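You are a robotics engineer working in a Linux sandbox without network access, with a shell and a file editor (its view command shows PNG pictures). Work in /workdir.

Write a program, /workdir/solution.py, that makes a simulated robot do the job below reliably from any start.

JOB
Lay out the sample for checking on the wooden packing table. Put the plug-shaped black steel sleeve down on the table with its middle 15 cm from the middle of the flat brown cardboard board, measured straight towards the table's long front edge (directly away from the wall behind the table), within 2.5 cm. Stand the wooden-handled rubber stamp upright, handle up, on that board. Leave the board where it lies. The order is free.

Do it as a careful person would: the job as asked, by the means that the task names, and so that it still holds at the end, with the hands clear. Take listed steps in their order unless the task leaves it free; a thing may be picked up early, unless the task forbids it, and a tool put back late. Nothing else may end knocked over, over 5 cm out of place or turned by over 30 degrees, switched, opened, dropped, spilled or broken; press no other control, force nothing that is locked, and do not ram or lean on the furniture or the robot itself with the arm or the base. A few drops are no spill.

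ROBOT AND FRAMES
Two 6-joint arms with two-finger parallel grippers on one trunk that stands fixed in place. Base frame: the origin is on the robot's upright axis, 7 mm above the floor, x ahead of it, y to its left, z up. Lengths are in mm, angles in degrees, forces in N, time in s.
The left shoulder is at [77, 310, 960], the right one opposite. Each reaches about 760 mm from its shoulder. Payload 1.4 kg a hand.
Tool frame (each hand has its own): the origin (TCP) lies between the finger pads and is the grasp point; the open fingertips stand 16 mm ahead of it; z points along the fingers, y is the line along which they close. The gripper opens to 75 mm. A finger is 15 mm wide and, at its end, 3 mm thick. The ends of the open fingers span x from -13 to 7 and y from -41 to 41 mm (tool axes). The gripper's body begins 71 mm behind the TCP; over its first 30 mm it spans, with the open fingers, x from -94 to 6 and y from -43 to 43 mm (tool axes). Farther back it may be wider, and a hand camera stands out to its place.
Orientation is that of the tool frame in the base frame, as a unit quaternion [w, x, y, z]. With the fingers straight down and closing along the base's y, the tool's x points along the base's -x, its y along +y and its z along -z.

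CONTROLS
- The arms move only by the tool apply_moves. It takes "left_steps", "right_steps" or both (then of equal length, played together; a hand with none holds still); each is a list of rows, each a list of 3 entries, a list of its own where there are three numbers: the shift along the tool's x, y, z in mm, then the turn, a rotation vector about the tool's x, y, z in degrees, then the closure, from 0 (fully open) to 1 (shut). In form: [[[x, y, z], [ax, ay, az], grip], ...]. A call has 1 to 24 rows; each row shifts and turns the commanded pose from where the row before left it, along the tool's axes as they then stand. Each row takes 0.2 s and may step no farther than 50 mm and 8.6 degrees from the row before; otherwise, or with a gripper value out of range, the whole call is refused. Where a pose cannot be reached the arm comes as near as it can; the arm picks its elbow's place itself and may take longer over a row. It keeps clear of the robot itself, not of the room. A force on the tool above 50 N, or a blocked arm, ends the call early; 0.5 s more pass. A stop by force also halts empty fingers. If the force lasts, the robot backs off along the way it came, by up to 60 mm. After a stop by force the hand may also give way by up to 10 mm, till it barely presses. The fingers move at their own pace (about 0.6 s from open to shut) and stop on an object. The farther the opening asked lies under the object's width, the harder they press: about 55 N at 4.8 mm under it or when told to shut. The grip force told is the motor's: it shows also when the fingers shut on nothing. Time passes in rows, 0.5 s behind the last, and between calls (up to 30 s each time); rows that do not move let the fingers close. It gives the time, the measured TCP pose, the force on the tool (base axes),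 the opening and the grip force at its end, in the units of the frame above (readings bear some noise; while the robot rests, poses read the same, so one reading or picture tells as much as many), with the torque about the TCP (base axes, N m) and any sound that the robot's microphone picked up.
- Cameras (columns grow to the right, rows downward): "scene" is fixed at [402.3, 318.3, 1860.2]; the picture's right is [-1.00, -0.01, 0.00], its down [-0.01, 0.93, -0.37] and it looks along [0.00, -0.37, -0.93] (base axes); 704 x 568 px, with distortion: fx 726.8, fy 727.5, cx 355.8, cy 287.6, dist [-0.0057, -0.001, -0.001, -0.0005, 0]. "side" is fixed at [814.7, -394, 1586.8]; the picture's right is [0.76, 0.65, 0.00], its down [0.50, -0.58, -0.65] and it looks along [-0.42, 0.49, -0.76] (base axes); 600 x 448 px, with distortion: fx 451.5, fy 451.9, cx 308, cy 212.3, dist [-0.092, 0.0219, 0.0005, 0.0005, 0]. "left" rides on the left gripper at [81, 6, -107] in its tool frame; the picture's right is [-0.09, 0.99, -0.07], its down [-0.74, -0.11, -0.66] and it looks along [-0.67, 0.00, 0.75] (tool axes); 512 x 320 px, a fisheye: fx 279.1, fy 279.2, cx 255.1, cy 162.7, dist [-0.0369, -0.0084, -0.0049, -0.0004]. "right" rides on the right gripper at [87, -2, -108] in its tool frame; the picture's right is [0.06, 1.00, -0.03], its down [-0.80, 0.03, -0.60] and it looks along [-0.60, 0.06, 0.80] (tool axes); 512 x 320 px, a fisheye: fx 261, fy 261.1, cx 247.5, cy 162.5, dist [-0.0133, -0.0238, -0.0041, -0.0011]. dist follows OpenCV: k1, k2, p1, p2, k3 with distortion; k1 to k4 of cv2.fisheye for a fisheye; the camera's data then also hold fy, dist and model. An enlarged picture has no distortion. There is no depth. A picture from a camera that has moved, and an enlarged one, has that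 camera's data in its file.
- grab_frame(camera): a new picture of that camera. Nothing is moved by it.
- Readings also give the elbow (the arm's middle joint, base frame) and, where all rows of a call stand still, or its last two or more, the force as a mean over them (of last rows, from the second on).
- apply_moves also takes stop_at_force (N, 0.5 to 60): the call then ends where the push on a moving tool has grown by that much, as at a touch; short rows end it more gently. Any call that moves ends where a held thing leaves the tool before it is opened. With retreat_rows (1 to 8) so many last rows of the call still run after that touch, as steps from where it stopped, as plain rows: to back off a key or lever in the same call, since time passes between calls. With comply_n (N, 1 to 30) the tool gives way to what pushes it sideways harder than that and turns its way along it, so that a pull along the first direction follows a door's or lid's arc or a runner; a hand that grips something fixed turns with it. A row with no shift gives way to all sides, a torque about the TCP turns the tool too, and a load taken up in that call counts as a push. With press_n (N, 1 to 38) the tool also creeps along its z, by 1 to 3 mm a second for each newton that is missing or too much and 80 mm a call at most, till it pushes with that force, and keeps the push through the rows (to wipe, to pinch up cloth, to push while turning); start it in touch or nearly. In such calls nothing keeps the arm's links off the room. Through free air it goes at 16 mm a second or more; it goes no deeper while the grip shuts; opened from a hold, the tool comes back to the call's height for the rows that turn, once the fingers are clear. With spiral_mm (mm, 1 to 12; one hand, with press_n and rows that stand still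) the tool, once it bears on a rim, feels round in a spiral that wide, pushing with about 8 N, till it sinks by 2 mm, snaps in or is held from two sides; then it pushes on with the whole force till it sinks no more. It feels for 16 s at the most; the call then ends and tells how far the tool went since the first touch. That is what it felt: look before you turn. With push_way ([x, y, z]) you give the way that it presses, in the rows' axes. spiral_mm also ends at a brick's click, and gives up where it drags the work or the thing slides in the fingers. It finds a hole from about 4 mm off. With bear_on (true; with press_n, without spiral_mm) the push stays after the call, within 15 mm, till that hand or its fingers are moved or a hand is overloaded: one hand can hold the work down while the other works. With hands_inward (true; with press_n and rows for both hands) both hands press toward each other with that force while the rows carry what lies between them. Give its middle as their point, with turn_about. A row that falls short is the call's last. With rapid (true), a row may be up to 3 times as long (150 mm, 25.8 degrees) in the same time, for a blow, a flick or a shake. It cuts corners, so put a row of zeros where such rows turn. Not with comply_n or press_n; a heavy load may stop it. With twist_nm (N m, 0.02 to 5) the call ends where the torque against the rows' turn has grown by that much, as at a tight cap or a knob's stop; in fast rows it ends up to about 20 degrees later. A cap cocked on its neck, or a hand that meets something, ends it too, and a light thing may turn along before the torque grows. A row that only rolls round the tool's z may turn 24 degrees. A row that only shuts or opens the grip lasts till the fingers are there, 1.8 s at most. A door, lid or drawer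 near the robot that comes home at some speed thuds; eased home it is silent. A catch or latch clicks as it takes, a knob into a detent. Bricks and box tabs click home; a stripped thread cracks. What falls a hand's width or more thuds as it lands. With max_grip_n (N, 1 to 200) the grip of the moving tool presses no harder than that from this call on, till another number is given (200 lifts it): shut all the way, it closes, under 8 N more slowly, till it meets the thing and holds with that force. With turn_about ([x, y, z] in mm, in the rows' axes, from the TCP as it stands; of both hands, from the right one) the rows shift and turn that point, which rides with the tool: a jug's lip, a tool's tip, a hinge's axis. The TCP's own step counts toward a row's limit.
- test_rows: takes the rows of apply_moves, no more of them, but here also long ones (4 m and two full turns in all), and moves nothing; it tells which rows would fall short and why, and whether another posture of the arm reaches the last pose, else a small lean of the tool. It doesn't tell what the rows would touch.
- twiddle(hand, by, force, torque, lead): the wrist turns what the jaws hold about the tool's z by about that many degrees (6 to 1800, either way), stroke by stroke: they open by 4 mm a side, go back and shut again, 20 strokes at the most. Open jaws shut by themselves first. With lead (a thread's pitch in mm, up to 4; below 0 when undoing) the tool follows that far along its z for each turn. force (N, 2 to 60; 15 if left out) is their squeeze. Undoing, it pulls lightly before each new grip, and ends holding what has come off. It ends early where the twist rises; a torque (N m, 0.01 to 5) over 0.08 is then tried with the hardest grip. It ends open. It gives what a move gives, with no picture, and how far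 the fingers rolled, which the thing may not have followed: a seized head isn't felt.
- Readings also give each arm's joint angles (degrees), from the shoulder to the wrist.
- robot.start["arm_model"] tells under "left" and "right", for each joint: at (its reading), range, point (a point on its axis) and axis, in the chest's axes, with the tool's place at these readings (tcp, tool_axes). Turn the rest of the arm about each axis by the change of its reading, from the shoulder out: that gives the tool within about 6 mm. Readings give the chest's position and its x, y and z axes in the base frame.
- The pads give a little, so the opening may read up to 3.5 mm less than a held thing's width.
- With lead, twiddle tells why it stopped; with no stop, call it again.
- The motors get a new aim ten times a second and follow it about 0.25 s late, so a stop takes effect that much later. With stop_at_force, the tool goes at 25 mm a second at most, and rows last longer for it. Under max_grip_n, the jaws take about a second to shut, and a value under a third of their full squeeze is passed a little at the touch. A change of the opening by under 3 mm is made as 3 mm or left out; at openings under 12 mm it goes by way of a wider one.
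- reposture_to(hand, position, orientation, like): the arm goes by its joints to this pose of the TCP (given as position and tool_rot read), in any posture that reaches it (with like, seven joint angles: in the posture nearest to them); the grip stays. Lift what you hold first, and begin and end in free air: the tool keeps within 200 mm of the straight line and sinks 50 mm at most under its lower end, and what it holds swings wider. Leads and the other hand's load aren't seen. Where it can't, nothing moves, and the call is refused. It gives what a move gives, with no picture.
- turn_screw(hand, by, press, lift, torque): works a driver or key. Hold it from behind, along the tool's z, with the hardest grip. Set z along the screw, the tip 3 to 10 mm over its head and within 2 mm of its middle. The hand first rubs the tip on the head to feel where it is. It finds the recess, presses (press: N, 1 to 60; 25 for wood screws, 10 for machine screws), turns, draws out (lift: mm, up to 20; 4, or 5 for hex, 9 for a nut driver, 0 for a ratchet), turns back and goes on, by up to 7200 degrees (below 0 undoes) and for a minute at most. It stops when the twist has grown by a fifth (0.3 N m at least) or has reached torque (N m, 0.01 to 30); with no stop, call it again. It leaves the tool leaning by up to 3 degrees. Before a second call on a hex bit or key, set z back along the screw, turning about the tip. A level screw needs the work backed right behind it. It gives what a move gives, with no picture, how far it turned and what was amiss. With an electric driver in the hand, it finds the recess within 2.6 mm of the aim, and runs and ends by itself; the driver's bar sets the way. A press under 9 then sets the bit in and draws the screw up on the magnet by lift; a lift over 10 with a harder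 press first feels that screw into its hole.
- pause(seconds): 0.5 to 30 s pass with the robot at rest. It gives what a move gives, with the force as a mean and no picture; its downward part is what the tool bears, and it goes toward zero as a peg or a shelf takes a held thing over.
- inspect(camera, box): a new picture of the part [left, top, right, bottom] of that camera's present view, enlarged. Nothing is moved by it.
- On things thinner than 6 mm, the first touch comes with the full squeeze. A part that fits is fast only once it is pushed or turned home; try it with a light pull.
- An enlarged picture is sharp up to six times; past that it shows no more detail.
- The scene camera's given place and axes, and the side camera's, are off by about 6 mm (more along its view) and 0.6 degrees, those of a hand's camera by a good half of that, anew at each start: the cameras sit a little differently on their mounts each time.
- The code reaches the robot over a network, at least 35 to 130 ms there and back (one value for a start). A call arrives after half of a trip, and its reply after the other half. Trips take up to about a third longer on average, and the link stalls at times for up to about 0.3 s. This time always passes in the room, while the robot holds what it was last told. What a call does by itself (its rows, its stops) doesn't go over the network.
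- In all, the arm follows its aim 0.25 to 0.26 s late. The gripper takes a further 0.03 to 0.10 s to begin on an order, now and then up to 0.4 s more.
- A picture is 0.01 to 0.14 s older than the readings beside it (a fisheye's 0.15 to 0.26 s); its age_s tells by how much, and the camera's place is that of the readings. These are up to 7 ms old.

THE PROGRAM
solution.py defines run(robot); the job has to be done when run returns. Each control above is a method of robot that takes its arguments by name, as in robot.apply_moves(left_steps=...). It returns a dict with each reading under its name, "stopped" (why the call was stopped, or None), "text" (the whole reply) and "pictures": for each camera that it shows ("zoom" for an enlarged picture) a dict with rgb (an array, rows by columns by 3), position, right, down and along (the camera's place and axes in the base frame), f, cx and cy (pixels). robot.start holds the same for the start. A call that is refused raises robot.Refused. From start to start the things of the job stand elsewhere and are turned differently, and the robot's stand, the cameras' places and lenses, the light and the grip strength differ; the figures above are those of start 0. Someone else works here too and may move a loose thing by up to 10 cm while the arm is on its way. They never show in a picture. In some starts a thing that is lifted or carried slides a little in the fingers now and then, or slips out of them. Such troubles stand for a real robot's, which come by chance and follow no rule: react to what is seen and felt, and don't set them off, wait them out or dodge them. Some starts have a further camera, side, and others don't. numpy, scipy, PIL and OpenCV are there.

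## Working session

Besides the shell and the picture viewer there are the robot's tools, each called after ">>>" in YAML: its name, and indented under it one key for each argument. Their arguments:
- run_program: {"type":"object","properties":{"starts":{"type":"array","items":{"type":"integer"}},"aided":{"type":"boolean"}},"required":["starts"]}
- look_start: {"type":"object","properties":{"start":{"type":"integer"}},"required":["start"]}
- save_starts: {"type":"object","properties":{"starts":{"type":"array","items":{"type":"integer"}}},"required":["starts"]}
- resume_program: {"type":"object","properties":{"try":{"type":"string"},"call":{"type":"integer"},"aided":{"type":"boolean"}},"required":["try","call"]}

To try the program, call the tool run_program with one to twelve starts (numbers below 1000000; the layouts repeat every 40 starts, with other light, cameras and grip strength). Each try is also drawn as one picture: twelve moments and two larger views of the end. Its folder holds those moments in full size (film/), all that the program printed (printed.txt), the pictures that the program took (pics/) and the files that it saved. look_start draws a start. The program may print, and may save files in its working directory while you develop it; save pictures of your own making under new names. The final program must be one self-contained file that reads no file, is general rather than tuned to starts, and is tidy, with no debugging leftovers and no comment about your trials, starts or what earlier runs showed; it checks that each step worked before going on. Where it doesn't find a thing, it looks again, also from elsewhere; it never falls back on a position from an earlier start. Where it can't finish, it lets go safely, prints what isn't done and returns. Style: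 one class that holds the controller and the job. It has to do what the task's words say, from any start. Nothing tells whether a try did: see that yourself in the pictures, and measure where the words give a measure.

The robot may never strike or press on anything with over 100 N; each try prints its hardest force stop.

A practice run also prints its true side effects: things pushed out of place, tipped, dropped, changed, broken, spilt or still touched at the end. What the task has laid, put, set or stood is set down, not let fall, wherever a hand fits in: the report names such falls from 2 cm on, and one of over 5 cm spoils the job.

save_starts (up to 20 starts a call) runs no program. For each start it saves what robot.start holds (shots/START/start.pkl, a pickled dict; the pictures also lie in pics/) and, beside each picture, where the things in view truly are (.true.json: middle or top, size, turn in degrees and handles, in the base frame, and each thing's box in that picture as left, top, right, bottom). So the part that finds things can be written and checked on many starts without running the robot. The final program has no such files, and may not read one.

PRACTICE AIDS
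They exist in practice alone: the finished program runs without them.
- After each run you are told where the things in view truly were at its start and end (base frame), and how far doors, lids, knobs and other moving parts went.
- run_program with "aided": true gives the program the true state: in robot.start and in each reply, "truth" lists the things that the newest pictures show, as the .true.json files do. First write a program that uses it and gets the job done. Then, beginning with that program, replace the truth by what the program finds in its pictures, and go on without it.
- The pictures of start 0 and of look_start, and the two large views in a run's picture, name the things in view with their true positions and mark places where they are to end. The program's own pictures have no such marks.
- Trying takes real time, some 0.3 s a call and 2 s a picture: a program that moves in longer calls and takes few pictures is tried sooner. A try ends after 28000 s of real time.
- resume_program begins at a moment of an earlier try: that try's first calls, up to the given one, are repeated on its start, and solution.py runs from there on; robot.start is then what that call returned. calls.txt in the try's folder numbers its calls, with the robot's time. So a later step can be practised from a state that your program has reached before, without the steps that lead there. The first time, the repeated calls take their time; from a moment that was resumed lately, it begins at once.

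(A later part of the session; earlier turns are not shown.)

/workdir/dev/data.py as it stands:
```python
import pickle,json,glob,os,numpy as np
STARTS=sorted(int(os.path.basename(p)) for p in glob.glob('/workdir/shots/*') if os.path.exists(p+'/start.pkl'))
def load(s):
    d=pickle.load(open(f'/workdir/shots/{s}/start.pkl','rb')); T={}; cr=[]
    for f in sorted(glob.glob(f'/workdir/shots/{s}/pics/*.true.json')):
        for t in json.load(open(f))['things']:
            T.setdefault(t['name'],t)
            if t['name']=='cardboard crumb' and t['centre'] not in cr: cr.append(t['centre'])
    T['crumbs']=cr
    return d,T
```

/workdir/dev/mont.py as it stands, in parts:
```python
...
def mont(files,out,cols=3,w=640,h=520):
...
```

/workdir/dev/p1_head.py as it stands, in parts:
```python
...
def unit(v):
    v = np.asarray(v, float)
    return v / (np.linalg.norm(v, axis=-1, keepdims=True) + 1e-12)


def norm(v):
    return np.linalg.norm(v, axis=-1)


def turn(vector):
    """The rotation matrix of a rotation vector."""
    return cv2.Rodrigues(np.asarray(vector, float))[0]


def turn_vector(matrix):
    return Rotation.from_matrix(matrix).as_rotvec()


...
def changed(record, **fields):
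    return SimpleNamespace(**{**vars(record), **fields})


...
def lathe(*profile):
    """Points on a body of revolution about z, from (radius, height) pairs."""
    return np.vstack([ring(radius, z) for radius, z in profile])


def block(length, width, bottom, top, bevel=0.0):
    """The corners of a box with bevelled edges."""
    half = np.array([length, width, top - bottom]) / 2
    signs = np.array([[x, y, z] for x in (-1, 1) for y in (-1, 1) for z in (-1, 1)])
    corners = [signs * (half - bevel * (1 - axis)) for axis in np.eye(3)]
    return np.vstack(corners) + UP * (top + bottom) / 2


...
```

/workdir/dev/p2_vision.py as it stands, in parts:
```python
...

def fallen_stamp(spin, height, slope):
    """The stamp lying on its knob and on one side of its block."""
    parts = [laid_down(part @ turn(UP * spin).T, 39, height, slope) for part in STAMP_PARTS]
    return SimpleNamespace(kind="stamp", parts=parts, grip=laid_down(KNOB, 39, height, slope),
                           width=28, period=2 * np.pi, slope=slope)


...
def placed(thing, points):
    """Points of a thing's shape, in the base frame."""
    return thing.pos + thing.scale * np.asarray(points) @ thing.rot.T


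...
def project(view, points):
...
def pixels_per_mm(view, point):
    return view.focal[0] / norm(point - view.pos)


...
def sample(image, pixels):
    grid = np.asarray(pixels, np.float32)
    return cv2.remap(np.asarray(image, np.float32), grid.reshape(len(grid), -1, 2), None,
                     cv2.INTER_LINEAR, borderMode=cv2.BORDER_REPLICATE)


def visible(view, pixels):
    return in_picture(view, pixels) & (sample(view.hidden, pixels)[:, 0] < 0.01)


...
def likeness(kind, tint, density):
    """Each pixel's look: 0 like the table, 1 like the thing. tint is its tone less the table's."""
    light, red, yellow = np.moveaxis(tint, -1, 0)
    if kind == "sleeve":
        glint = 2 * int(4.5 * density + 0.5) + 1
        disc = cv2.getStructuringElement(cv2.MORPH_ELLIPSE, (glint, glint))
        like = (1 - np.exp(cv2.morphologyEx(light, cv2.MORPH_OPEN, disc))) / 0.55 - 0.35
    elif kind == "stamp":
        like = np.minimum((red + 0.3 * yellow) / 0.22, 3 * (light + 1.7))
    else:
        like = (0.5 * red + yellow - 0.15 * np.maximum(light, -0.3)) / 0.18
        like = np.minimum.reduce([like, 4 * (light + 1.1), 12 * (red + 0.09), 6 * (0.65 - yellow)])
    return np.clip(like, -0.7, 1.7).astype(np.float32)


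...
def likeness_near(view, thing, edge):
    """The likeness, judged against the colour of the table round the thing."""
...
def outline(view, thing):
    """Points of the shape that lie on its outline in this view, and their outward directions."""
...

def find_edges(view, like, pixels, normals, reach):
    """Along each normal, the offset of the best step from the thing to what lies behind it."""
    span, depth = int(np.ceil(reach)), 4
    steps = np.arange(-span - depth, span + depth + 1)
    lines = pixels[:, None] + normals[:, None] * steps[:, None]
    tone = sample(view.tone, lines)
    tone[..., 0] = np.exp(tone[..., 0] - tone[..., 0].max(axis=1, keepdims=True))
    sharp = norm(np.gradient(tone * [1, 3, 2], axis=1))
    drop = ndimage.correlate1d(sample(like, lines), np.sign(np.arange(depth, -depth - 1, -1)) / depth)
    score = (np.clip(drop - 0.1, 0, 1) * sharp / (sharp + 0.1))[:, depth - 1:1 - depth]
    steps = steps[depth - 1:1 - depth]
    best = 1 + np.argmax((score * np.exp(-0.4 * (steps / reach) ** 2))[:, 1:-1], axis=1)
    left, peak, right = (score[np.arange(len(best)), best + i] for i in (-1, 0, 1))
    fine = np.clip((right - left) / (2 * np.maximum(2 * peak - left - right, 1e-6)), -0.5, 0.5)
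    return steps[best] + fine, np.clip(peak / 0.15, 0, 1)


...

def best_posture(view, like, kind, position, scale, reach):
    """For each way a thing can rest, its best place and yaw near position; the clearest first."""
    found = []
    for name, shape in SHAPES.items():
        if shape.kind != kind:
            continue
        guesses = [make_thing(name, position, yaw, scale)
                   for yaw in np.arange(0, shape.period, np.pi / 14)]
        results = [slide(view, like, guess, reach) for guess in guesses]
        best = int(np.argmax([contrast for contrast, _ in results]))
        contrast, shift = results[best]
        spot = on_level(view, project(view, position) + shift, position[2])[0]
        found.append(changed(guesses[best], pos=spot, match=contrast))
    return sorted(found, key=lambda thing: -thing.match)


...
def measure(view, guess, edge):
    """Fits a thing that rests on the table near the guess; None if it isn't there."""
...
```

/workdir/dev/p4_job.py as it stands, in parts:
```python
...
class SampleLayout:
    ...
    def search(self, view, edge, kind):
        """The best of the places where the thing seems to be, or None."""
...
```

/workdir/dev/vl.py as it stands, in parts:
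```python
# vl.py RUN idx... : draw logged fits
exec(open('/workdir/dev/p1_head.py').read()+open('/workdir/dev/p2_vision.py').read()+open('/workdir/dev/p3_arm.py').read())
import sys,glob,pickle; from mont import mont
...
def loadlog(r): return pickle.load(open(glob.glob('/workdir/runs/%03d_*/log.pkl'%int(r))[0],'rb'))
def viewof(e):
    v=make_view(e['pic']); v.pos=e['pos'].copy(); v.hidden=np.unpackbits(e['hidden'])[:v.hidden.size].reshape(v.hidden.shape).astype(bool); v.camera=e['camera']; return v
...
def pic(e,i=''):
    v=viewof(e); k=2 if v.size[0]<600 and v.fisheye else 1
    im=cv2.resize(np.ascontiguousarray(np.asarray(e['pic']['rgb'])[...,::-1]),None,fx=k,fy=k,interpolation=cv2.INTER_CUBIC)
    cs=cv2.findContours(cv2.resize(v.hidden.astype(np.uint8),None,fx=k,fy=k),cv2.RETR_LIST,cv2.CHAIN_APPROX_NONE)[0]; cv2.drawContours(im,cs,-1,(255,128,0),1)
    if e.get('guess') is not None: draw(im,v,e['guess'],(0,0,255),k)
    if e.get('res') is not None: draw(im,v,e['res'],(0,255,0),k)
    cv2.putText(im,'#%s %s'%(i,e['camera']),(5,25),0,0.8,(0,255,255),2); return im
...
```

View /tmp/o1.png

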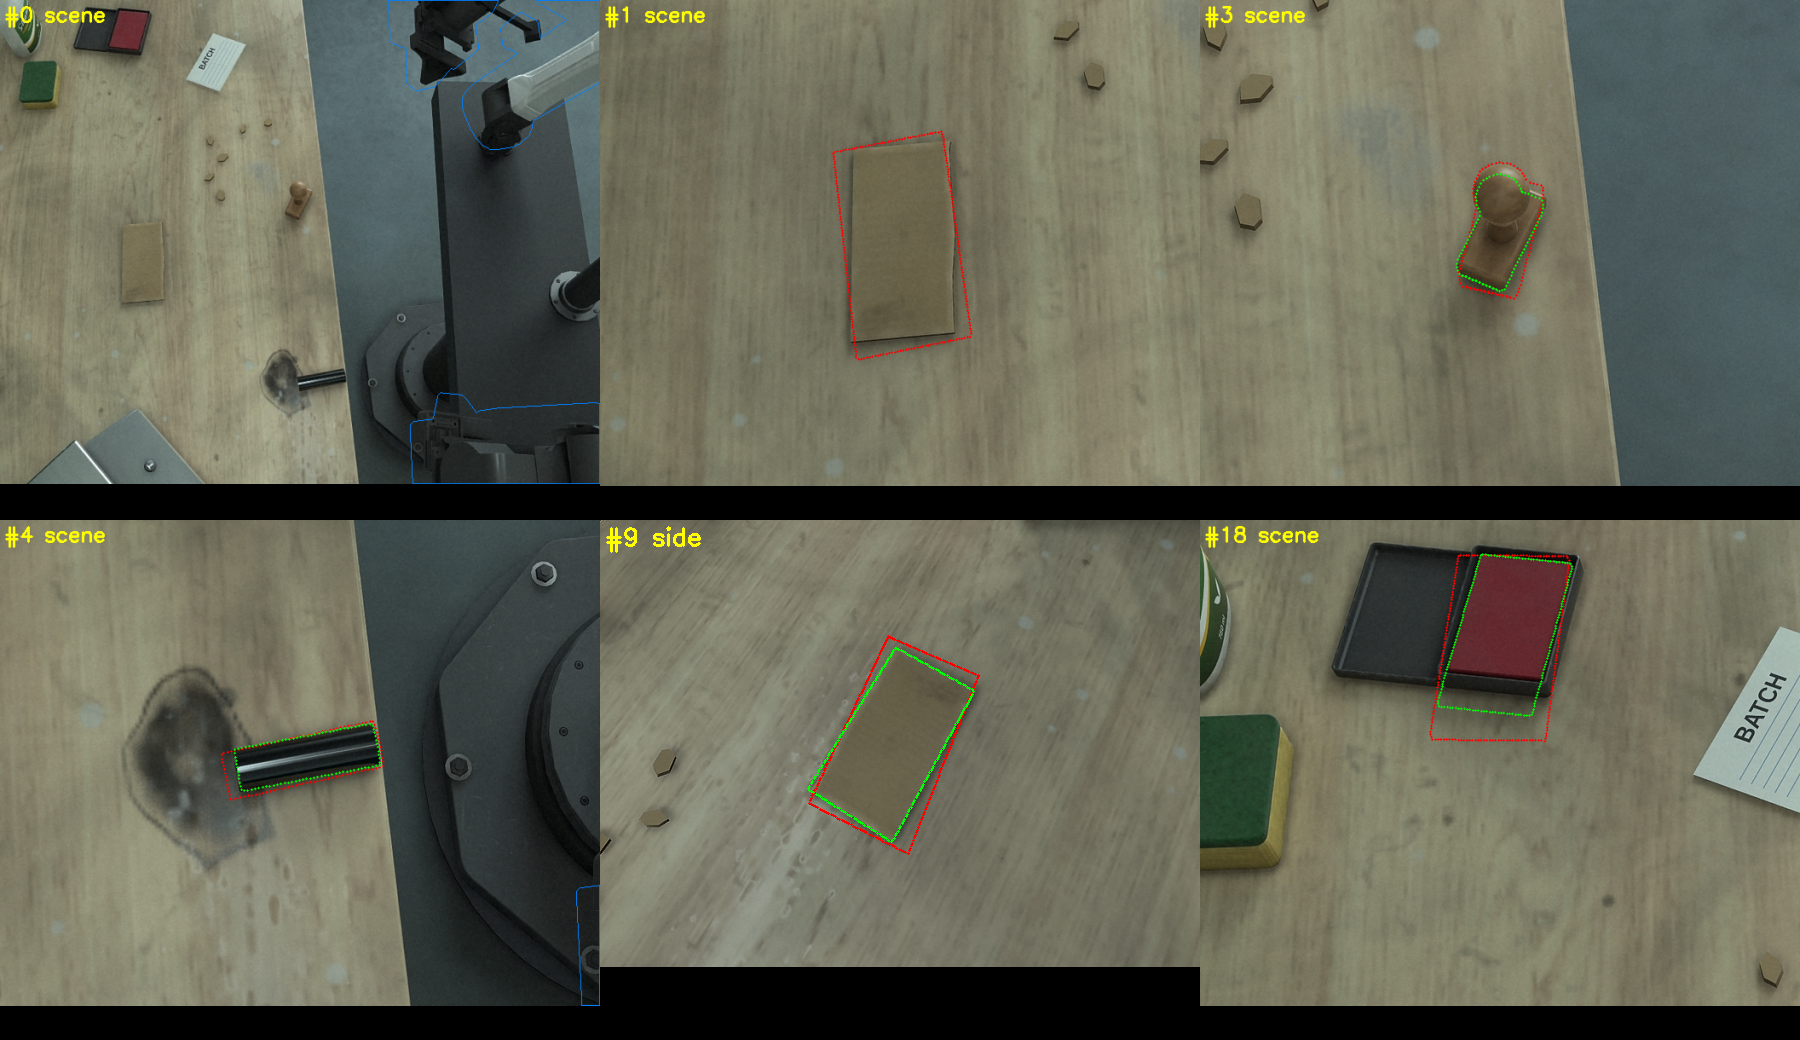

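View /tmp/o.png

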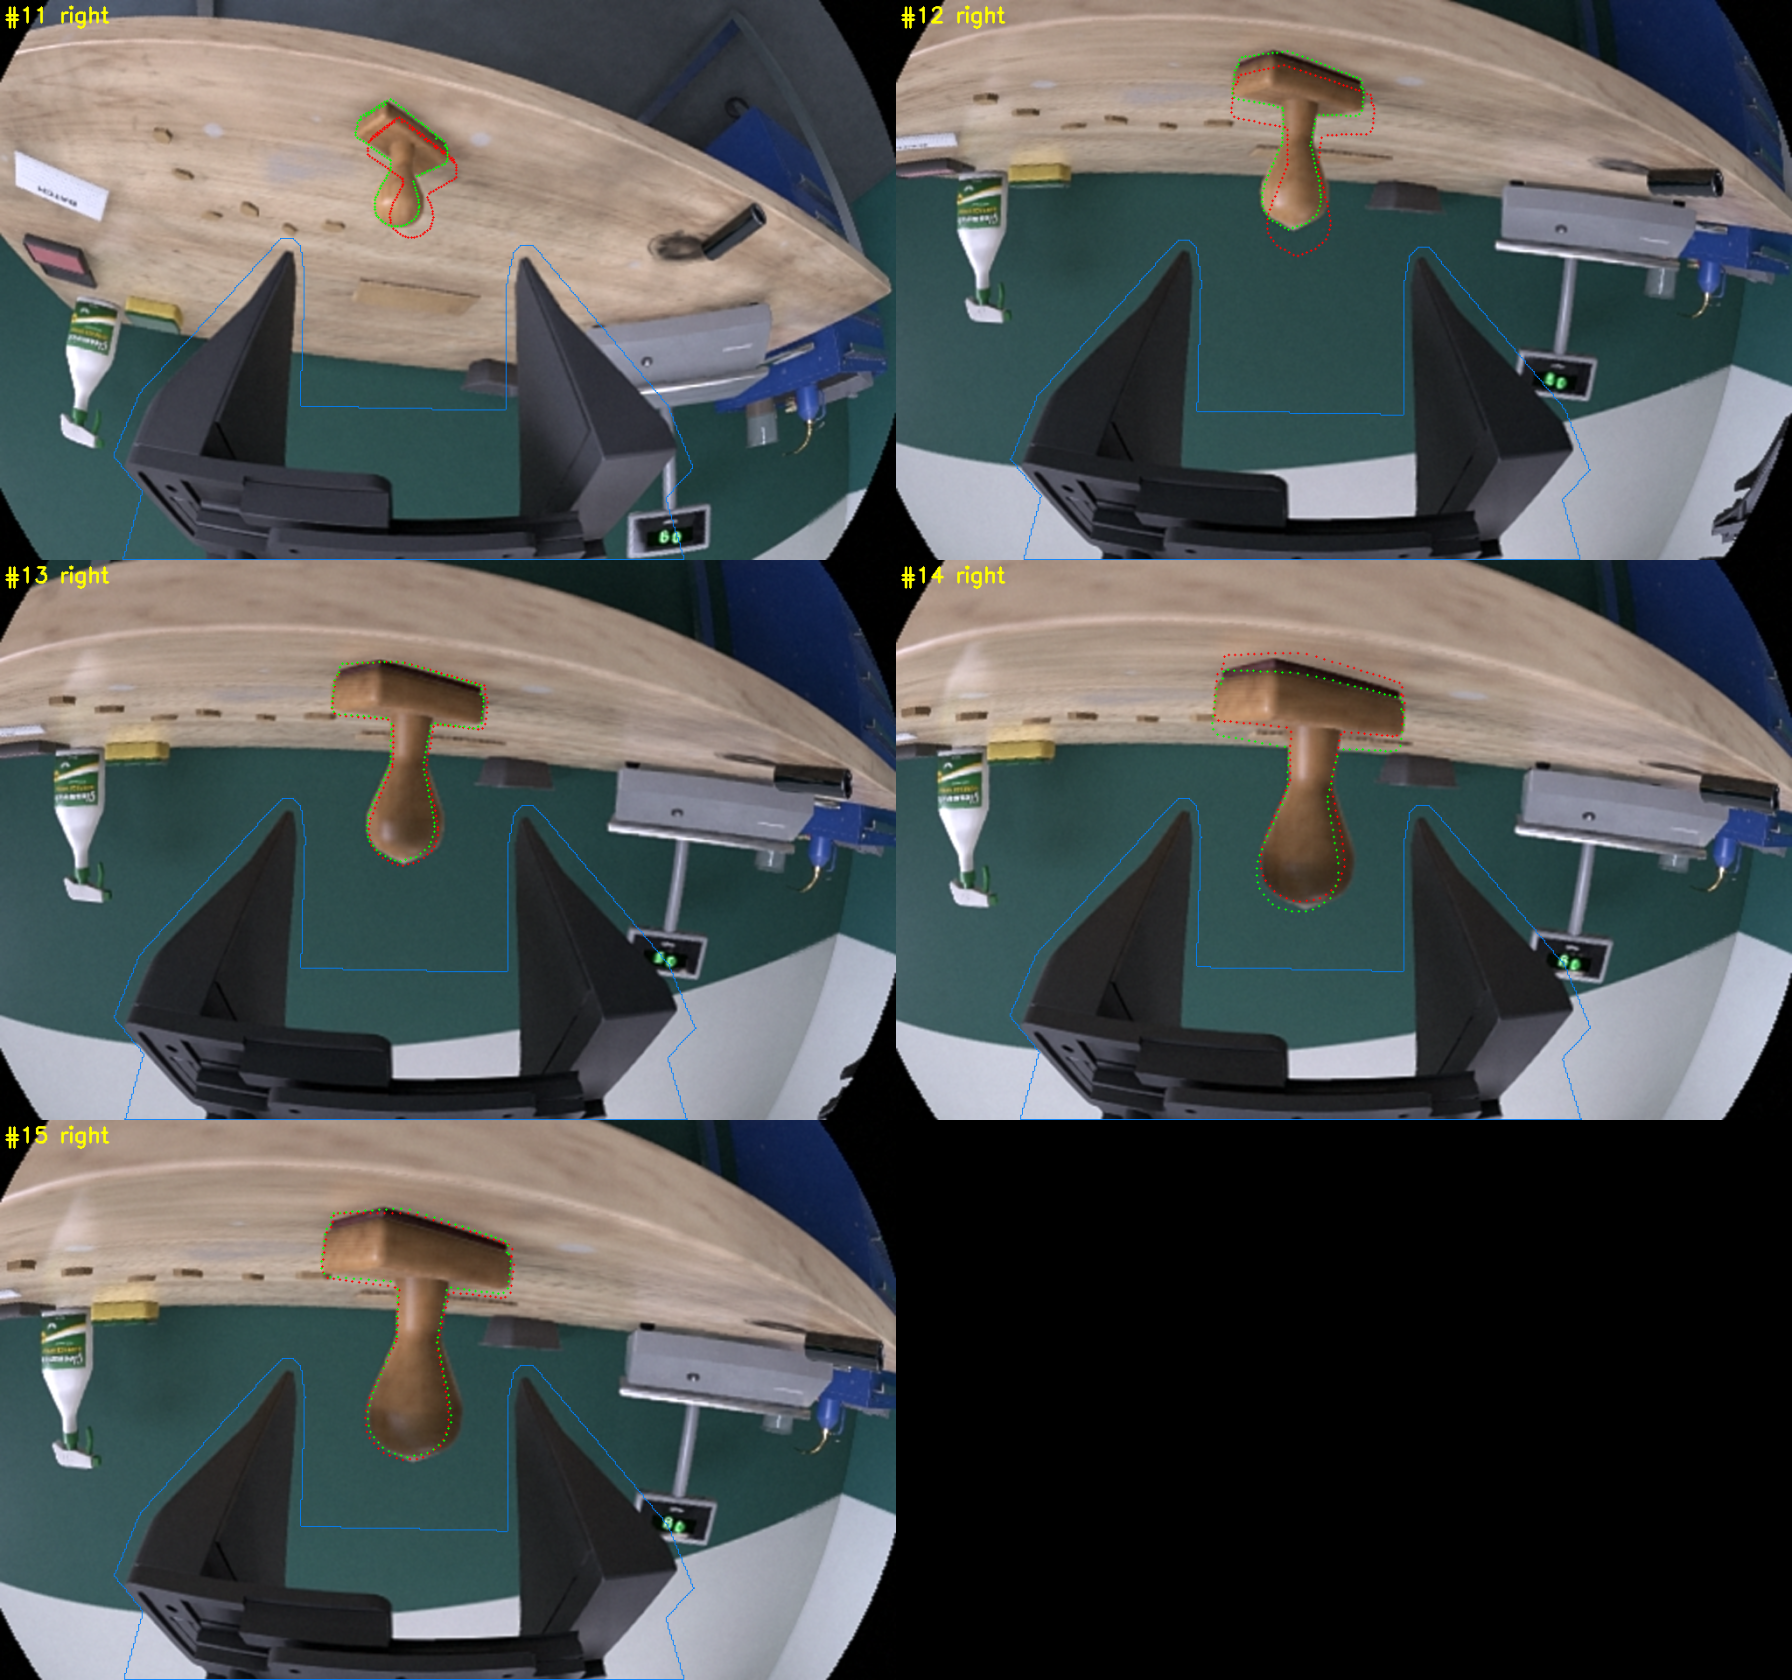

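```bash
cd /workdir/dev; cat > t7.py <<'EOF'
from data import *
for s in STARTS:
    d,T=load(s); b=T['cardboard offcut']['size']; sl=T['steel sleeve']['size']; st=T['rubber stamp']['size']
    print(s,b,sl,st,T['packing table top']['top'][2], '%.3f %.3f %.3f'%(b[0]/150,sl[0]/80,st[2]/78))
d,T=load(0); print(d['arm_model']['right']['range'])
EOF
python3 t7.py | cut -c1-120 | awk 'NR%2==1'
cat > t8.py <<'EOF'
from vl import *
L=loadlog(5)
ims=[]
for i in (14,15):
    e=L[i]; v=viewof(e); t=e['res']
    # rectified ortho view through the stamp's axis
    ax=t.rot[:,2]; c=placed(t,[0,0,40]); side=unit(np.cross(ax,c-v.pos))
    X,Z=np.meshgrid(np.arange(-45,45,0.125),np.arange(90,-20,-0.125))
    P=t.pos+t.scale*(X[...,None]*side+Z[...,None]*ax)
    im=cv2.remap(np.asarray(e['pic']['rgb'])[...,::-1].copy(),project(v,P.reshape(-1,3)).reshape(*X.shape,2).astype(np.float32),None,cv2.INTER_CUBIC)
    for g in range(-40,41,10): cv2.line(im,((g+45)*8,0),((g+45)*8,880),(255,255,255),1)
    for g in range(0,90,10): cv2.line(im,(0,(90-g)*8),(720,(90-g)*8),(255,255,255),1); cv2.putText(im,str(g),(2,(90-g)*8),0,.5,(0,255,255))
    ims.append(im)
cv2.imwrite('/tmp/o.png',np.hstack(ims))
EOF
python3 t8.py
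```

```text
0 [145.0, 73.0, 5.0] [77.0, 23.0, 23.0] [60.0, 31.0, 76.0] 845.0 0.967 0.963 0.974
2 [147.0, 73.0, 5.0] [78.0, 24.0, 23.0] [61.0, 31.0, 76.0] 877.0 0.980 0.975 0.974
4 [145.0, 73.0, 5.0] [77.0, 23.0, 23.0] [60.0, 31.0, 75.0] 852.0 0.967 0.963 0.962
6 [146.0, 73.0, 5.0] [78.0, 24.0, 23.0] [60.0, 31.0, 76.0] 860.0 0.973 0.975 0.974
8 [146.0, 73.0, 5.0] [78.0, 24.0, 23.0] [60.0, 31.0, 76.0] 865.0 0.973 0.975 0.974
10 [144.0, 72.0, 5.0] [77.0, 23.0, 23.0] [60.0, 30.0, 75.0] 841.0 0.960 0.963 0.962
12 [157.0, 79.0, 5.0] [84.0, 25.0, 25.0] [65.0, 33.0, 82.0] 921.0 1.047 1.050 1.051
14 [143.0, 72.0, 5.0] [76.0, 23.0, 23.0] [59.0, 30.0, 74.0] 835.0 0.953 0.950 0.949
16 [155.0, 77.0, 5.0] [83.0, 25.0, 25.0] [64.0, 33.0, 80.0] 911.0 1.033 1.038 1.026
18 [146.0, 73.0, 5.0] [78.0, 24.0, 23.0] [60.0, 31.0, 76.0] 851.0 0.973 0.975 0.974
20 [143.0, 71.0, 5.0] [76.0, 23.0, 23.0] [59.0, 30.0, 74.0] 842.0 0.953 0.950 0.949
23 [157.0, 78.0, 5.0] [84.0, 25.0, 25.0] [65.0, 33.0, 81.0] 929.0 1.047 1.050 1.038
25 [142.0, 71.0, 5.0] [76.0, 23.0, 23.0] [59.0, 30.0, 74.0] 836.0 0.947 0.950 0.949
27 [153.0, 77.0, 5.0] [82.0, 25.0, 24.0] [63.0, 32.0, 80.0] 896.0 1.020 1.025 1.026
41 [154.0, 77.0, 5.0] [82.0, 25.0, 24.0] [64.0, 32.0, 80.0] 911.0 1.027 1.025 1.026
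43 [147.0, 74.0, 5.0] [79.0, 24.0, 23.0] [61.0, 31.0, 77.0] 866.0 0.980 0.988 0.987
45 [146.0, 73.0, 5.0] [78.0, 24.0, 23.0] [60.0, 31.0, 76.0] 844.0 0.973 0.975 0.974
47 [144.0, 72.0, 5.0] [77.0, 23.0, 23.0] [59.0, 30.0, 75.0] 843.0 0.960 0.963 0.962
49 [154.0, 77.0, 5.0] [82.0, 25.0, 24.0] [64.0, 32.0, 80.0] 910.0 1.027 1.025 1.026
52 [157.0, 79.0, 5.0] [84.0, 25.0, 25.0] [65.0, 33.0, 82.0] 921.0 1.047 1.050 1.051
```

View /tmp/o.png

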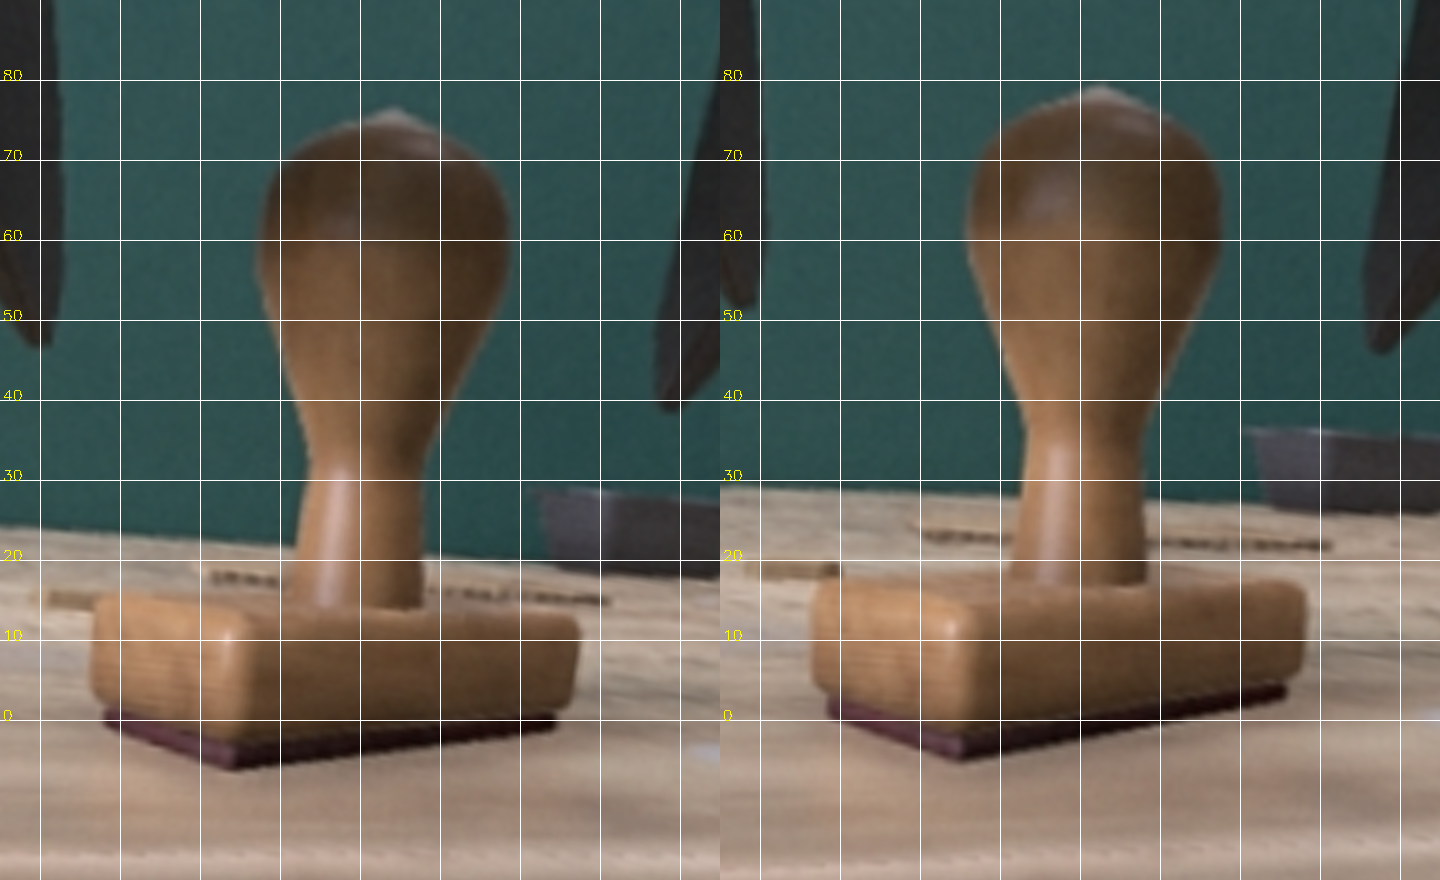

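```bash
cd /workdir/dev; cp p2_vision.py old_p2a.py; python3 - <<'EOF'
s=open('p2_vision.py').read()
a=s.index('def find_edges'); b=s.index('def best_posture')
new='''def rim_profiles(view, like, pixels, normals, span):
    """Along each normal, from -span to span pixels, how much it looks like the thing's rim."""
    depth = 4
    steps = np.arange(-span - depth, span + depth + 1)
    lines = pixels[:, None] + normals[:, None] * steps[:, None]
    along = normals[:, None, ::-1] * [1, -1]
    tone = np.mean([sample(view.tone, lines + d * along) for d in (-1.2, 0, 1.2)], axis=0)
    light = np.exp(tone[..., 0])
    slopes = np.gradient(tone * [0, 3, 2], axis=1)
    slopes[..., 0] = np.gradient(light, axis=1) / ndimage.maximum_filter1d(light, 9)
    sharp = norm(slopes) + 1e-6
    peak = ndimage.maximum_filter1d(sharp, 5)
    drop = ndimage.correlate1d(sample(like, lines), np.sign(np.arange(depth, -depth - 1, -1)) / depth)
    score = np.clip(0.3 + 1.4 * drop, 0, 1) * sharp ** 2 / (peak ** 2 + 0.035 ** 2)
    return score[:, depth:-depth]


def fit_outline(view, like, thing, leeway):
    """Draws the thing's outline onto the edges in the picture, by a narrowing random search.

    leeway is how far its place (3), turn (3) and scale (1) may be expected to change. The result's
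    match is about the share of the outline that lies on an edge.
    """
    def varied(x):
        d = x * leeway
        return changed(thing, pos=thing.pos + d[:3], rot=turn(d[3:6]) @ thing.rot,
                       scale=thing.scale * np.exp(d[6]))

    random, x = np.random.default_rng(0), np.zeros(7)
    density = pixels_per_mm(view, thing.pos)
    for reach in (max(3, 5 * density), max(2, 2.5 * density), 1.5):
        points, normals = outline(view, varied(x))
        pixels = project(view, placed(varied(x), points))
        seen = visible(view, pixels)
        if seen.sum() < max(12, 0.4 * len(seen)):
            return changed(thing, match=0.0)
        points, normals, pixels = points[seen], normals[seen], pixels[seen]
        span = int(3 * reach)
        profiles = rim_profiles(view, like, pixels, normals, span)
        rates = np.array([np.sum((project(view, placed(varied(x + d), points)) - pixels) * normals, 1)
                          for d in np.eye(7) / 100]) * 100
        step, spread = np.zeros(7), np.linalg.inv(np.eye(7) + 3 * rates @ rates.T / len(points) / reach ** 2)
        rows = np.arange(len(points))
        for blur in np.geomspace(reach / 2.5, 0.3, 12):
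            steps = step + random.normal(size=(500, 7)) @ np.linalg.cholesky(spread).T
            at = np.dstack(np.broadcast_arrays(span + steps @ rates, rows))
            matches = sample(ndimage.gaussian_filter1d(profiles, blur), at).mean(axis=1)
            best = np.argsort(0.006 * norm(x + steps) ** 2 - matches)[:60]
            step, spread = steps[best].mean(axis=0), np.cov(steps[best].T) + 1e-9 * np.eye(7)
        x = x + step
    return changed(varied(x), match=float(matches[best[0]]))


'''
s=s[:a]+new+s[b:]
a=s.index('KNOB = '); b=s.index('def fallen_stamp')
s=s[:a]+'''KNOB = np.array([0.0, 0.0, 61.5])
STAMP_PARTS = [block(58, 25, 0, 4), block(62, 28, 3, 18, 2), lathe((8.5, 18), (7.1, 34.5)),
               lathe((7.1, 34.5), (15.7, 59.5), (15.6, 64.5), (13.6, 69.5), (9.3, 73.8), (0, 78))]


'''+s[b:]
s=s.replace('width=28','width=31.5')
s=s.replace("12 * (red + 0.09), 6 * (0.65 - yellow)])","12 * (red + 0.09), 8 * (0.4 - red),\n                                  6 * (0.65 - yellow)])")
open('p2_vision.py','w').write(s)
EOF
cat > t9.py <<'EOF'
from vl import *
import vl,time
L=loadlog(5)
V={i:viewof(L[i]) for i in (3,19,11,12,13,14,15)}
K={i:likeness_near(V[i],L[i]['res'],L[i]['edge']) for i in V}
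def ev(p):
    Lr,Wr,W,zb,zt,b=p
    vl.STAMP_PARTS[0]=block(Lr,Wr,0,4); vl.STAMP_PARTS[1]=block(62,W,zb,zt,b)
    out=[]
    for i in V:
        out.append(fit_outline(V[i],K[i],L[i]['res'],np.array([12,12,12,.08,.08,.1,0]) if V[i].fisheye else np.array([10,10,0,0,0,.2,.08])))
    return out
p=np.array([58,25,28,3,18,2.])
for rep in range(2):
  for j,ds in enumerate([(-2,0,2),(-2,0,2),(-2,-1,0,1,2),(-1,0,1),(-1,0,1),(-1,0,1)]):
    sc=[np.mean([t.match for t in ev(p+np.eye(6)[j]*d/(1+rep))]) for d in ds]; p[j]+=ds[np.argmax(sc)]/(1+rep); print(j,np.round(sc,3).tolist(),p)
t0=time.time();R=ev(p);print(time.time()-t0)
ims=[]
for i,t in zip(V,R):
    print(i,t.pos,t.scale,t.match,np.degrees(turn_vector(t.rot))); e=dict(L[i],res=t,guess=None); im=pic(e,i); k=2 if V[i].fisheye else 1; c=(project(V[i],placed(t,[0,0,40]))[0]*k).astype(int); h=200 if i in(13,14,15) else 110
    ims.append(np.pad(im,((h,h),(h,h),(0,0)))[c[1]:c[1]+2*h,c[0]:c[0]+2*h])
mont(ims,'/tmp/o.png',4,400,400)
EOF
python3 t9.py
```

```text
0 [0.723, 0.711, 0.69] [56. 25. 28.  3. 18.  2.]
1 [0.732, 0.723, 0.714] [56. 23. 28.  3. 18.  2.]
2 [0.681, 0.691, 0.732, 0.753, 0.735] [56. 23. 29.  3. 18.  2.]
3 [0.755, 0.753, 0.744] [56. 23. 29.  2. 18.  2.]
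4 [0.765, 0.755, 0.729] [56. 23. 29.  2. 17.  2.]
5 [0.753, 0.765, 0.752] [56. 23. 29.  2. 17.  2.]
0 [0.762, 0.765, 0.763] [56. 23. 29.  2. 17.  2.]
1 [0.761, 0.765, 0.768] [56. 24. 29.  2. 17.  2.]
2 [0.74, 0.758, 0.768, 0.765, 0.76] [56. 24. 29.  2. 17.  2.]
3 [0.763, 0.768, 0.767] [56. 24. 29.  2. 17.  2.]
4 [0.753, 0.768, 0.765] [56. 24. 29.  2. 17.  2.]
5 [0.766, 0.768, 0.767] [56. 24. 29.  2. 17.  2.]
0.18871521949768066
3 [ 416.47 -144.47  885.  ] 0.9159189333107828 0.7505730390548706 [ 0.    0.   65.87]
19 [ 418.   -170.27  836.98] 0.9636987222873442 0.7618110775947571 [ 0.    0.   65.98]
11 [ 402.51 -177.48  839.4 ] 0.9046045875466922 0.9518947005271912 [ 3.02  5.77 66.82]
12 [ 414.39 -176.2   826.45] 0.9045386038853673 0.8415616154670715 [ 3.88  7.35 63.27]
13 [ 418.65 -175.53  825.25] 0.9045386038853673 0.7077918648719788 [ 3.83  7.44 63.14]
14 [ 417.65 -176.64  826.56] 0.9045386038853673 0.6713700890541077 [ 2.71  9.65 58.19]
15 [ 422.46 -175.19  828.11] 0.9045386038853673 0.6875066757202148 [ 2.87  5.63 65.36]
```

View /tmp/o.png

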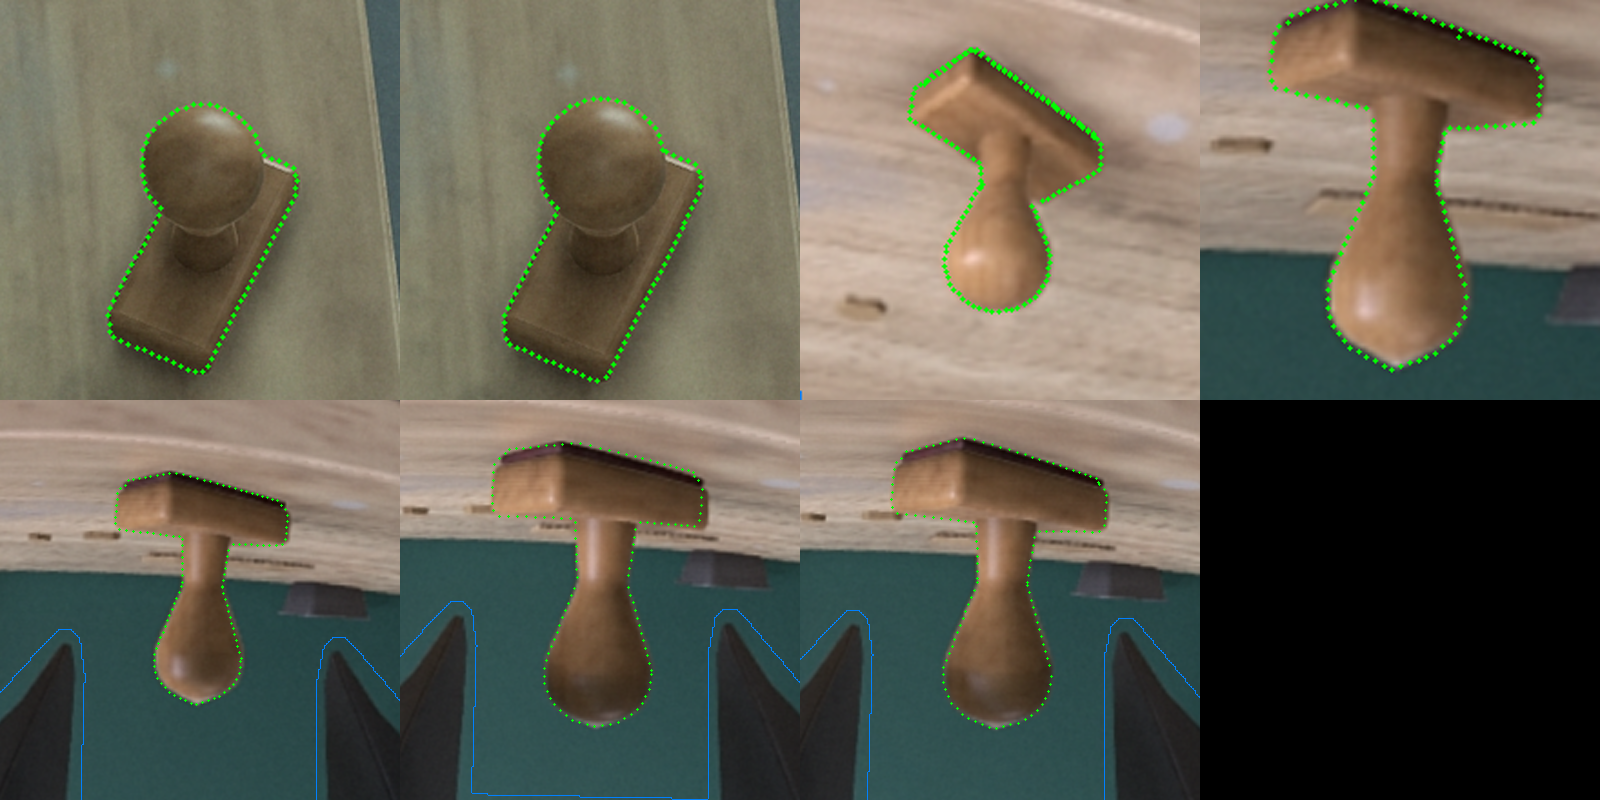

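```bash
cd /workdir/dev; python3 - <<'EOF'
s=open('p2_vision.py').read()
s=s.replace("block(58, 25, 0, 4), block(62, 28, 3, 18, 2), lathe((8.5, 18)","block(57, 24.5, 0, 4), block(62, 29, 2.5, 17.2, 2), lathe((8.5, 17)")
s=s.replace('''    """Along each normal, from -span to span pixels, how much it looks like the thing's rim."""''','''    """From -span to span times each normal, how much the picture looks like the thing's rim."""''')
s=s.replace('''    density = pixels_per_mm(view, thing.pos)
    for reach in (max(3, 5 * density), max(2, 2.5 * density), 1.5):''','''    density = pixels_per_mm(view, thing.pos)
    stride = max(1.0, 0.75 * density)
    for reach in np.maximum([3, 2, 1.5], np.array([6, 3, 1.2]) * density / stride):''')
s=s.replace("points, normals, pixels = points[seen], normals[seen], pixels[seen]","points, normals, pixels = points[seen], stride * normals[seen], pixels[seen]")
open('p2_vision.py','w').write(s)
EOF
cat > t10.py <<'EOF'
# re-run measure on logged zooms
from vl import *
import time
for r in sys.argv[1:]:
  L=loadlog(r)
  for i,e in enumerate(L[:22]):
    if e.get('op')=='examine':
        t0=time.time(); v=viewof(e); t=measure(v,e['guess'],e['edge'])
        print(r,i,e['camera'],e['guess'].shape,e['guess'].pos,t and (t.shape,t.pos,'s%.3f m%.2f'%(t.scale,t.match)),'%.1f'%(time.time()-t0))
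EOF
python3 t10.py 5; python3 t4.py scene | cut -c1-230
```

```text
5 1 scene board [675.8  -32.39 885.  ] None 0.1
5 2 scene board [ 759.72 -487.53  885.  ] None 0.1
5 3 scene stamp [ 416.37 -142.55  885.  ] ('stamp', array([ 416.39, -143.39,  885.  ]), 's0.941 m0.82') 0.3
5 4 scene sleeve [378.61 160.19 885.  ] ('sleeve', array([376.39, 160.8 , 885.  ]), 's0.933 m0.61') 0.1
5 5 scene sleeve [ 802.1 -545.4  885. ] None 0.1
5 6 scene sleeve [ 808.95 -470.66  885.  ] None 0.1
5 7 scene sleeve [ 923.37 -386.36  885.  ] ('sleeve', array([ 924.97, -384.75,  885.  ]), 's0.965 m0.45') 0.1
5 9 side board [707.17 -75.77 885.  ] ('board', array([705.63, -77.91, 885.  ]), 's0.898 m0.74') 0.1
5 17 scene board [689.44 -51.25 836.98] None 0.1
5 18 scene board [ 774.6  -533.7   836.98] None 0.1
5 19 scene stamp [ 418.67 -168.65  836.98] ('stamp', array([ 418.05, -169.68,  836.98]), 's0.950 m0.82') 0.3
5 20 scene sleeve [376.05 151.01 836.98] ('sleeve', array([375.09, 151.  , 836.98]), 's0.950 m0.72') 0.1
  0 e -1.0 | board  -8   1 y -1 s0.957 c0.58 m0.57 | stamp -10   3 y -2 s0.993 c0.70/0.53 m0.81/0.62 | sleeve  -7   3 y  1 s0.972 c0.66/0.41 m0.75/0.74  1.1s
  1 e  0.4 | board  -1  11 y  1 s0.981 c0.72 m0.69 | stamp  -1   8 y -2 s0.999 c0.73 m0.72 | sleeve   1  10 y  1 s0.926 c0.86/0.54 m0.84/0.47  0.7s
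  2 e  0.2 | board   9   6 y  1 s0.999 c0.85/0.25 m0.77 | stamp   7   5 y  0 s1.006 c0.81/0.26 m0.86 | sleeve   9   6 y  0 s0.964 c0.75/0.50 m0.83/0.44  1.0s
  3 e  0.8 | board   2  -6 y  1 s0.991 c0.84 m0.80 | stamp   2  -8 y -0 s0.992 c0.82/0.28 m0.88 | sleeve   2  -8 y -0 s0.944 c0.79/0.44 m0.82/0.47  1.3s
  4 e  0.1 | board  -6   1 y -0 s0.984 c0.67 m0.71 | stamp  -6   4 y -2 s0.979 c0.69/0.46 m0.85/0.53 | sleeve  -4   2 y -0 s0.970 c0.72/0.48 m0.86/0.48  1.3s
  5 e  0.6 | board  -2  -6 y  1 s0.972 c0.73 m0.68 | stamp  -2  -6 y  1 s0.961 c0.72/0.53 m0.83/0.62 | sleeve   0  -2 y -0 s0.879 c0.73/0.51 m0.75/0.55  1.3s
  6 e  0.7 | board   0 -10 y  1 s0.979 c0.74 m0.75 | stamp   3 -10 y  0 s0.976 c0.71 m0.81 | sleeve -30 -459 y-24 s0.954 c0.68/0.68 m0.57  0.9s
  7 e  0.3 | board   9 -15 y  1 s0.995 c0.71 m0.73 | stamp   5 -14 y  1 s0.993 c0.72 m0.83 | sleeve   6 -14 y -1 s0.983 c0.64 m0.79  0.8s
  8 e -0.3 | board  14  -1 y  0 s0.987 c0.80 m0.80 | stamp  13  -2 y -1 s0.999 c0.82/0.29 m0.90 | sleeve  16  -2 y -1 s0.969 c0.73/0.54 m0.88/0.50  1.2s
  9 e  0.1 | board  16   1 y  1 s0.973 c0.74/0.31 m0.71 | stamp  15  -1 y -0 s0.982 c0.82/0.50 m0.83/0.54 | sleeve  19  -4 y  1 s0.852 c0.72/0.47 m0.88/0.52  1.1s
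 10 e-32.2 | board   1  -0 y  1 s0.992 c0.66/0.46 m0.74/0.58 | stamp  -0   1 y  1 s0.981 c0.70/0.56 m0.81/0.57 | sleeve  -0  -0 y -0 s0.951 c0.57/0.48 m0.83/0.52  1.2s
 11 e  0.7 | board  11  -3 y  1 s0.965 c0.78/0.27 m0.76 | stamp  11  -1 y -0 s0.975 c0.77 m0.92 | sleeve   9   1 y  3 s0.956 c0.71/0.48 m0.67/0.51  1.3s
 12 e -0.5 | board -13  -4 y -0 s0.963 c0.62/0.28 m0.71 | stamp -13  -2 y -1 s0.975 c0.70 m0.82 | sleeve -10  -5 y  0 s0.965 c0.76/0.76 m0.74/0.73  1.0s
 13 e -0.4 | board  12  -3 y -0 s0.992 c0.85 m0.80 | stamp  10  -3 y  1 s0.988 c0.85 m0.87 | sleeve  12  -0 y -0 s0.946 c0.75/0.48 m0.87/0.54  0.9s
 14 e  0.2 | board   5  -1 y  1 s0.980 c0.69 m0.72 | stamp   5  -1 y  1 s0.977 c0.67/0.57 m0.80/0.60 | sleeve   5  -4 y  0 s0.980 c0.52/0.50 m0.70/0.61  1.1s
 15 e  0.0 | board  -5   7 y  0 s0.974 c0.75/0.29 m0.73 | stamp  -3   5 y  0 s0.985 c0.79/0.58 m0.84/0.61 | sleeve  -1   4 y  0 s0.885 c0.73/0.50 m0.73/0.58  1.4s
 16 e  0.4 | board  -2 -11 y  1 s0.994 c0.57/0.39 m0.69 | stamp  -2 -14 y  0 s0.995 c0.73/0.52 m0.84/0.58 | sleeve  -1 -10 y  0 s0.924 c0.85/0.64 m0.79/0.53  1.1s
 17 e  0.1 | board   4  -9 y  0 s0.984 c0.84 m0.79 | stamp   4 -10 y  1 s0.988 c0.85/0.28 m0.88 | sleeve   3 -11 y  0 s0.941 c0.86/0.45 m0.84/0.51  1.0s
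 18 e  0.1 | board  -5 -19 y  1 s0.958 c0.76 m0.80 | stamp  -1 -18 y  1 s0.999 c0.62 m0.74 | sleeve  -4 -24 y -0 s0.953 c0.64/0.40 m0.81/0.46  0.9s
 19 e  0.1 | board  -7  -2 y  1 s0.973 c0.71 m0.68 | stamp  -4  -2 y -0 s0.931 c0.42 m0.58 | sleeve  -9  -6 y  0 s0.975 c0.75/0.50 m0.87/0.56  0.9s
 20 e  0.2 | board   4  -2 y  1 s0.990 c0.75 m0.81 | stamp   3  -5 y -1 s1.020 c0.77/0.26 m0.86 | sleeve   2  -3 y  0 s0.990 c0.69/0.53 m0.91/0.56  1.1s
 21 e -0.2 | board   4  -7 y  0 s0.970 c0.73 m0.78 | stamp   4  -7 y -1 s1.008 c0.57/0.26 m0.74 | sleeve   4  -9 y  0 s0.975 c0.66/0.35 m0.84  0.9s
 23 e -0.1 | board  -2  16 y  1 s0.969 c0.79 m0.76 | stamp  -4  14 y -3 s1.027 c0.75/0.51 m0.77/0.69 | sleeve -127   5 y -3 s0.766 c0.53/0.47 m0.53/0.51  1.0s
 24 e -0.5 | board  -1  -9 y -0 s0.983 c0.62 m0.69 | stamp  -1  -8 y  0 s0.997 c0.78 m0.87 | sleeve  -2 -10 y -1 s0.954 c0.78/0.44 m0.76  0.8s
 25 e -0.6 | board  -3  -8 y -1 s0.962 c0.73/0.27 m0.77 | stamp  -3  -6 y  1 s0.979 c0.64/0.41 m0.82/0.57 | sleeve  -1 -12 y -0 s0.968 c0.56/0.50 m0.76/0.54  1.2s
 26 e -0.1 | board  -1  -1 y  1 s0.973 c0.67 m0.72 | stamp  -1  -4 y  1 s0.997 c0.87/0.30 m0.87 | sleeve NONE [0.84, 0.54, 0.38, 0.36, 0.36, 0.32, 0.3, 0.29] 1.1s
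 27 e -0.1 | board  13   3 y -0 s0.992 c0.86 m0.82 | stamp  11   7 y -0 s1.008 c0.81/0.56 m0.86/0.61 | sleeve  12   7 y  1 s0.971 c0.80/0.38 m0.89/0.53  1.2s
 40 e -0.9 | board  13  -4 y -0 s0.987 c0.72 m0.69 | stamp  10  -1 y -1 s0.989 c0.74 m0.82 | sleeve  13  -1 y -1 s0.988 c0.67/0.65 m0.82/0.46  0.9s
 41 e -0.2 | board  12 -17 y  0 s0.989 c0.78 m0.76 | stamp  10 -16 y -1 s1.012 c0.78/0.53 m0.79/0.61 | sleeve  16 -17 y -1 s0.889 c0.84/0.49 m0.79/0.52  1.3s
 42 e -0.2 | board   2 -17 y  1 s0.990 c0.84/0.34 m0.78 | stamp  -0 -16 y -0 s1.002 c0.83 m0.90 | sleeve   1 -18 y -1 s0.950 c0.73/0.32 m0.79  1.0s
 43 e  1.0 | board -26  -2 y  2 s0.979 c0.54 m0.57 | stamp -26  -7 y -1 s0.971 c0.70 m0.76 | sleeve -24  -4 y -0 s0.891 c0.73/0.54 m0.74/0.59  0.8s
 44 e  0.0 | board  -4  -0 y  0 s0.973 c0.71/0.29 m0.67 | stamp  -3   3 y -1 s0.974 c0.67/0.46 m0.82/0.53 | sleeve -71 -246 y-69 s1.076 c0.72/0.49 m0.48/0.47  1.4s
 45 e  0.2 | board   3  13 y  0 s0.991 c0.78 m0.76 | stamp  -4  12 y -0 s1.001 c0.70/0.54 m0.88/0.60 | sleeve  -3  14 y -1 s0.923 c0.73/0.54 m0.80/0.53  1.3s
 46 e  0.0 | board  -9   5 y  0 s0.987 c0.74/0.40 m0.76 | stamp  -9   5 y -1 s0.993 c0.78 m0.87 | sleeve  -5   5 y  0 s0.931 c0.72/0.51 m0.76/0.55  1.1s
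 47 e  0.4 | board  13   1 y  1 s0.996 c0.68 m0.70 | stamp  12   0 y  0 s0.992 c0.76/0.56 m0.91/0.60 | sleeve  13   0 y -0 s0.984 c0.64/0.42 m0.83/0.51  1.2s
 48 e  0.6 | board  -0   2 y  1 s0.982 c0.66 m0.69 | stamp  -1   0 y  0 s1.005 c0.59 m0.79 | sleeve  -1   0 y -1 s0.946 c0.73/0.50 m0.83/0.63  1.0s
 49 e  0.2 | board -12   9 y  0 s0.969 c0.73 m0.71 | stamp -13   8 y  0 s0.987 c0.87 m0.84 | sleeve -14   8 y  0 s0.972 c0.79/0.79 m0.91/0.91  0.8s
 50 e  0.3 | board   3 -23 y  1 s1.006 c0.70 m0.75 | stamp   0 -26 y  1 s0.999 c0.69/0.52 m0.82/0.57 | sleeve   0 -24 y  1 s0.952 c0.69/0.50 m0.87/0.51  1.1s
 52 e -0.1 | board   0   9 y  1 s0.971 c0.60/0.35 m0.61 | stamp   1   3 y -1 s0.986 c0.69/0.53 m0.80/0.60 | sleeve   8   8 y  1 s0.780 c0.75/0.54 m0.70/0.58  1.3s
```

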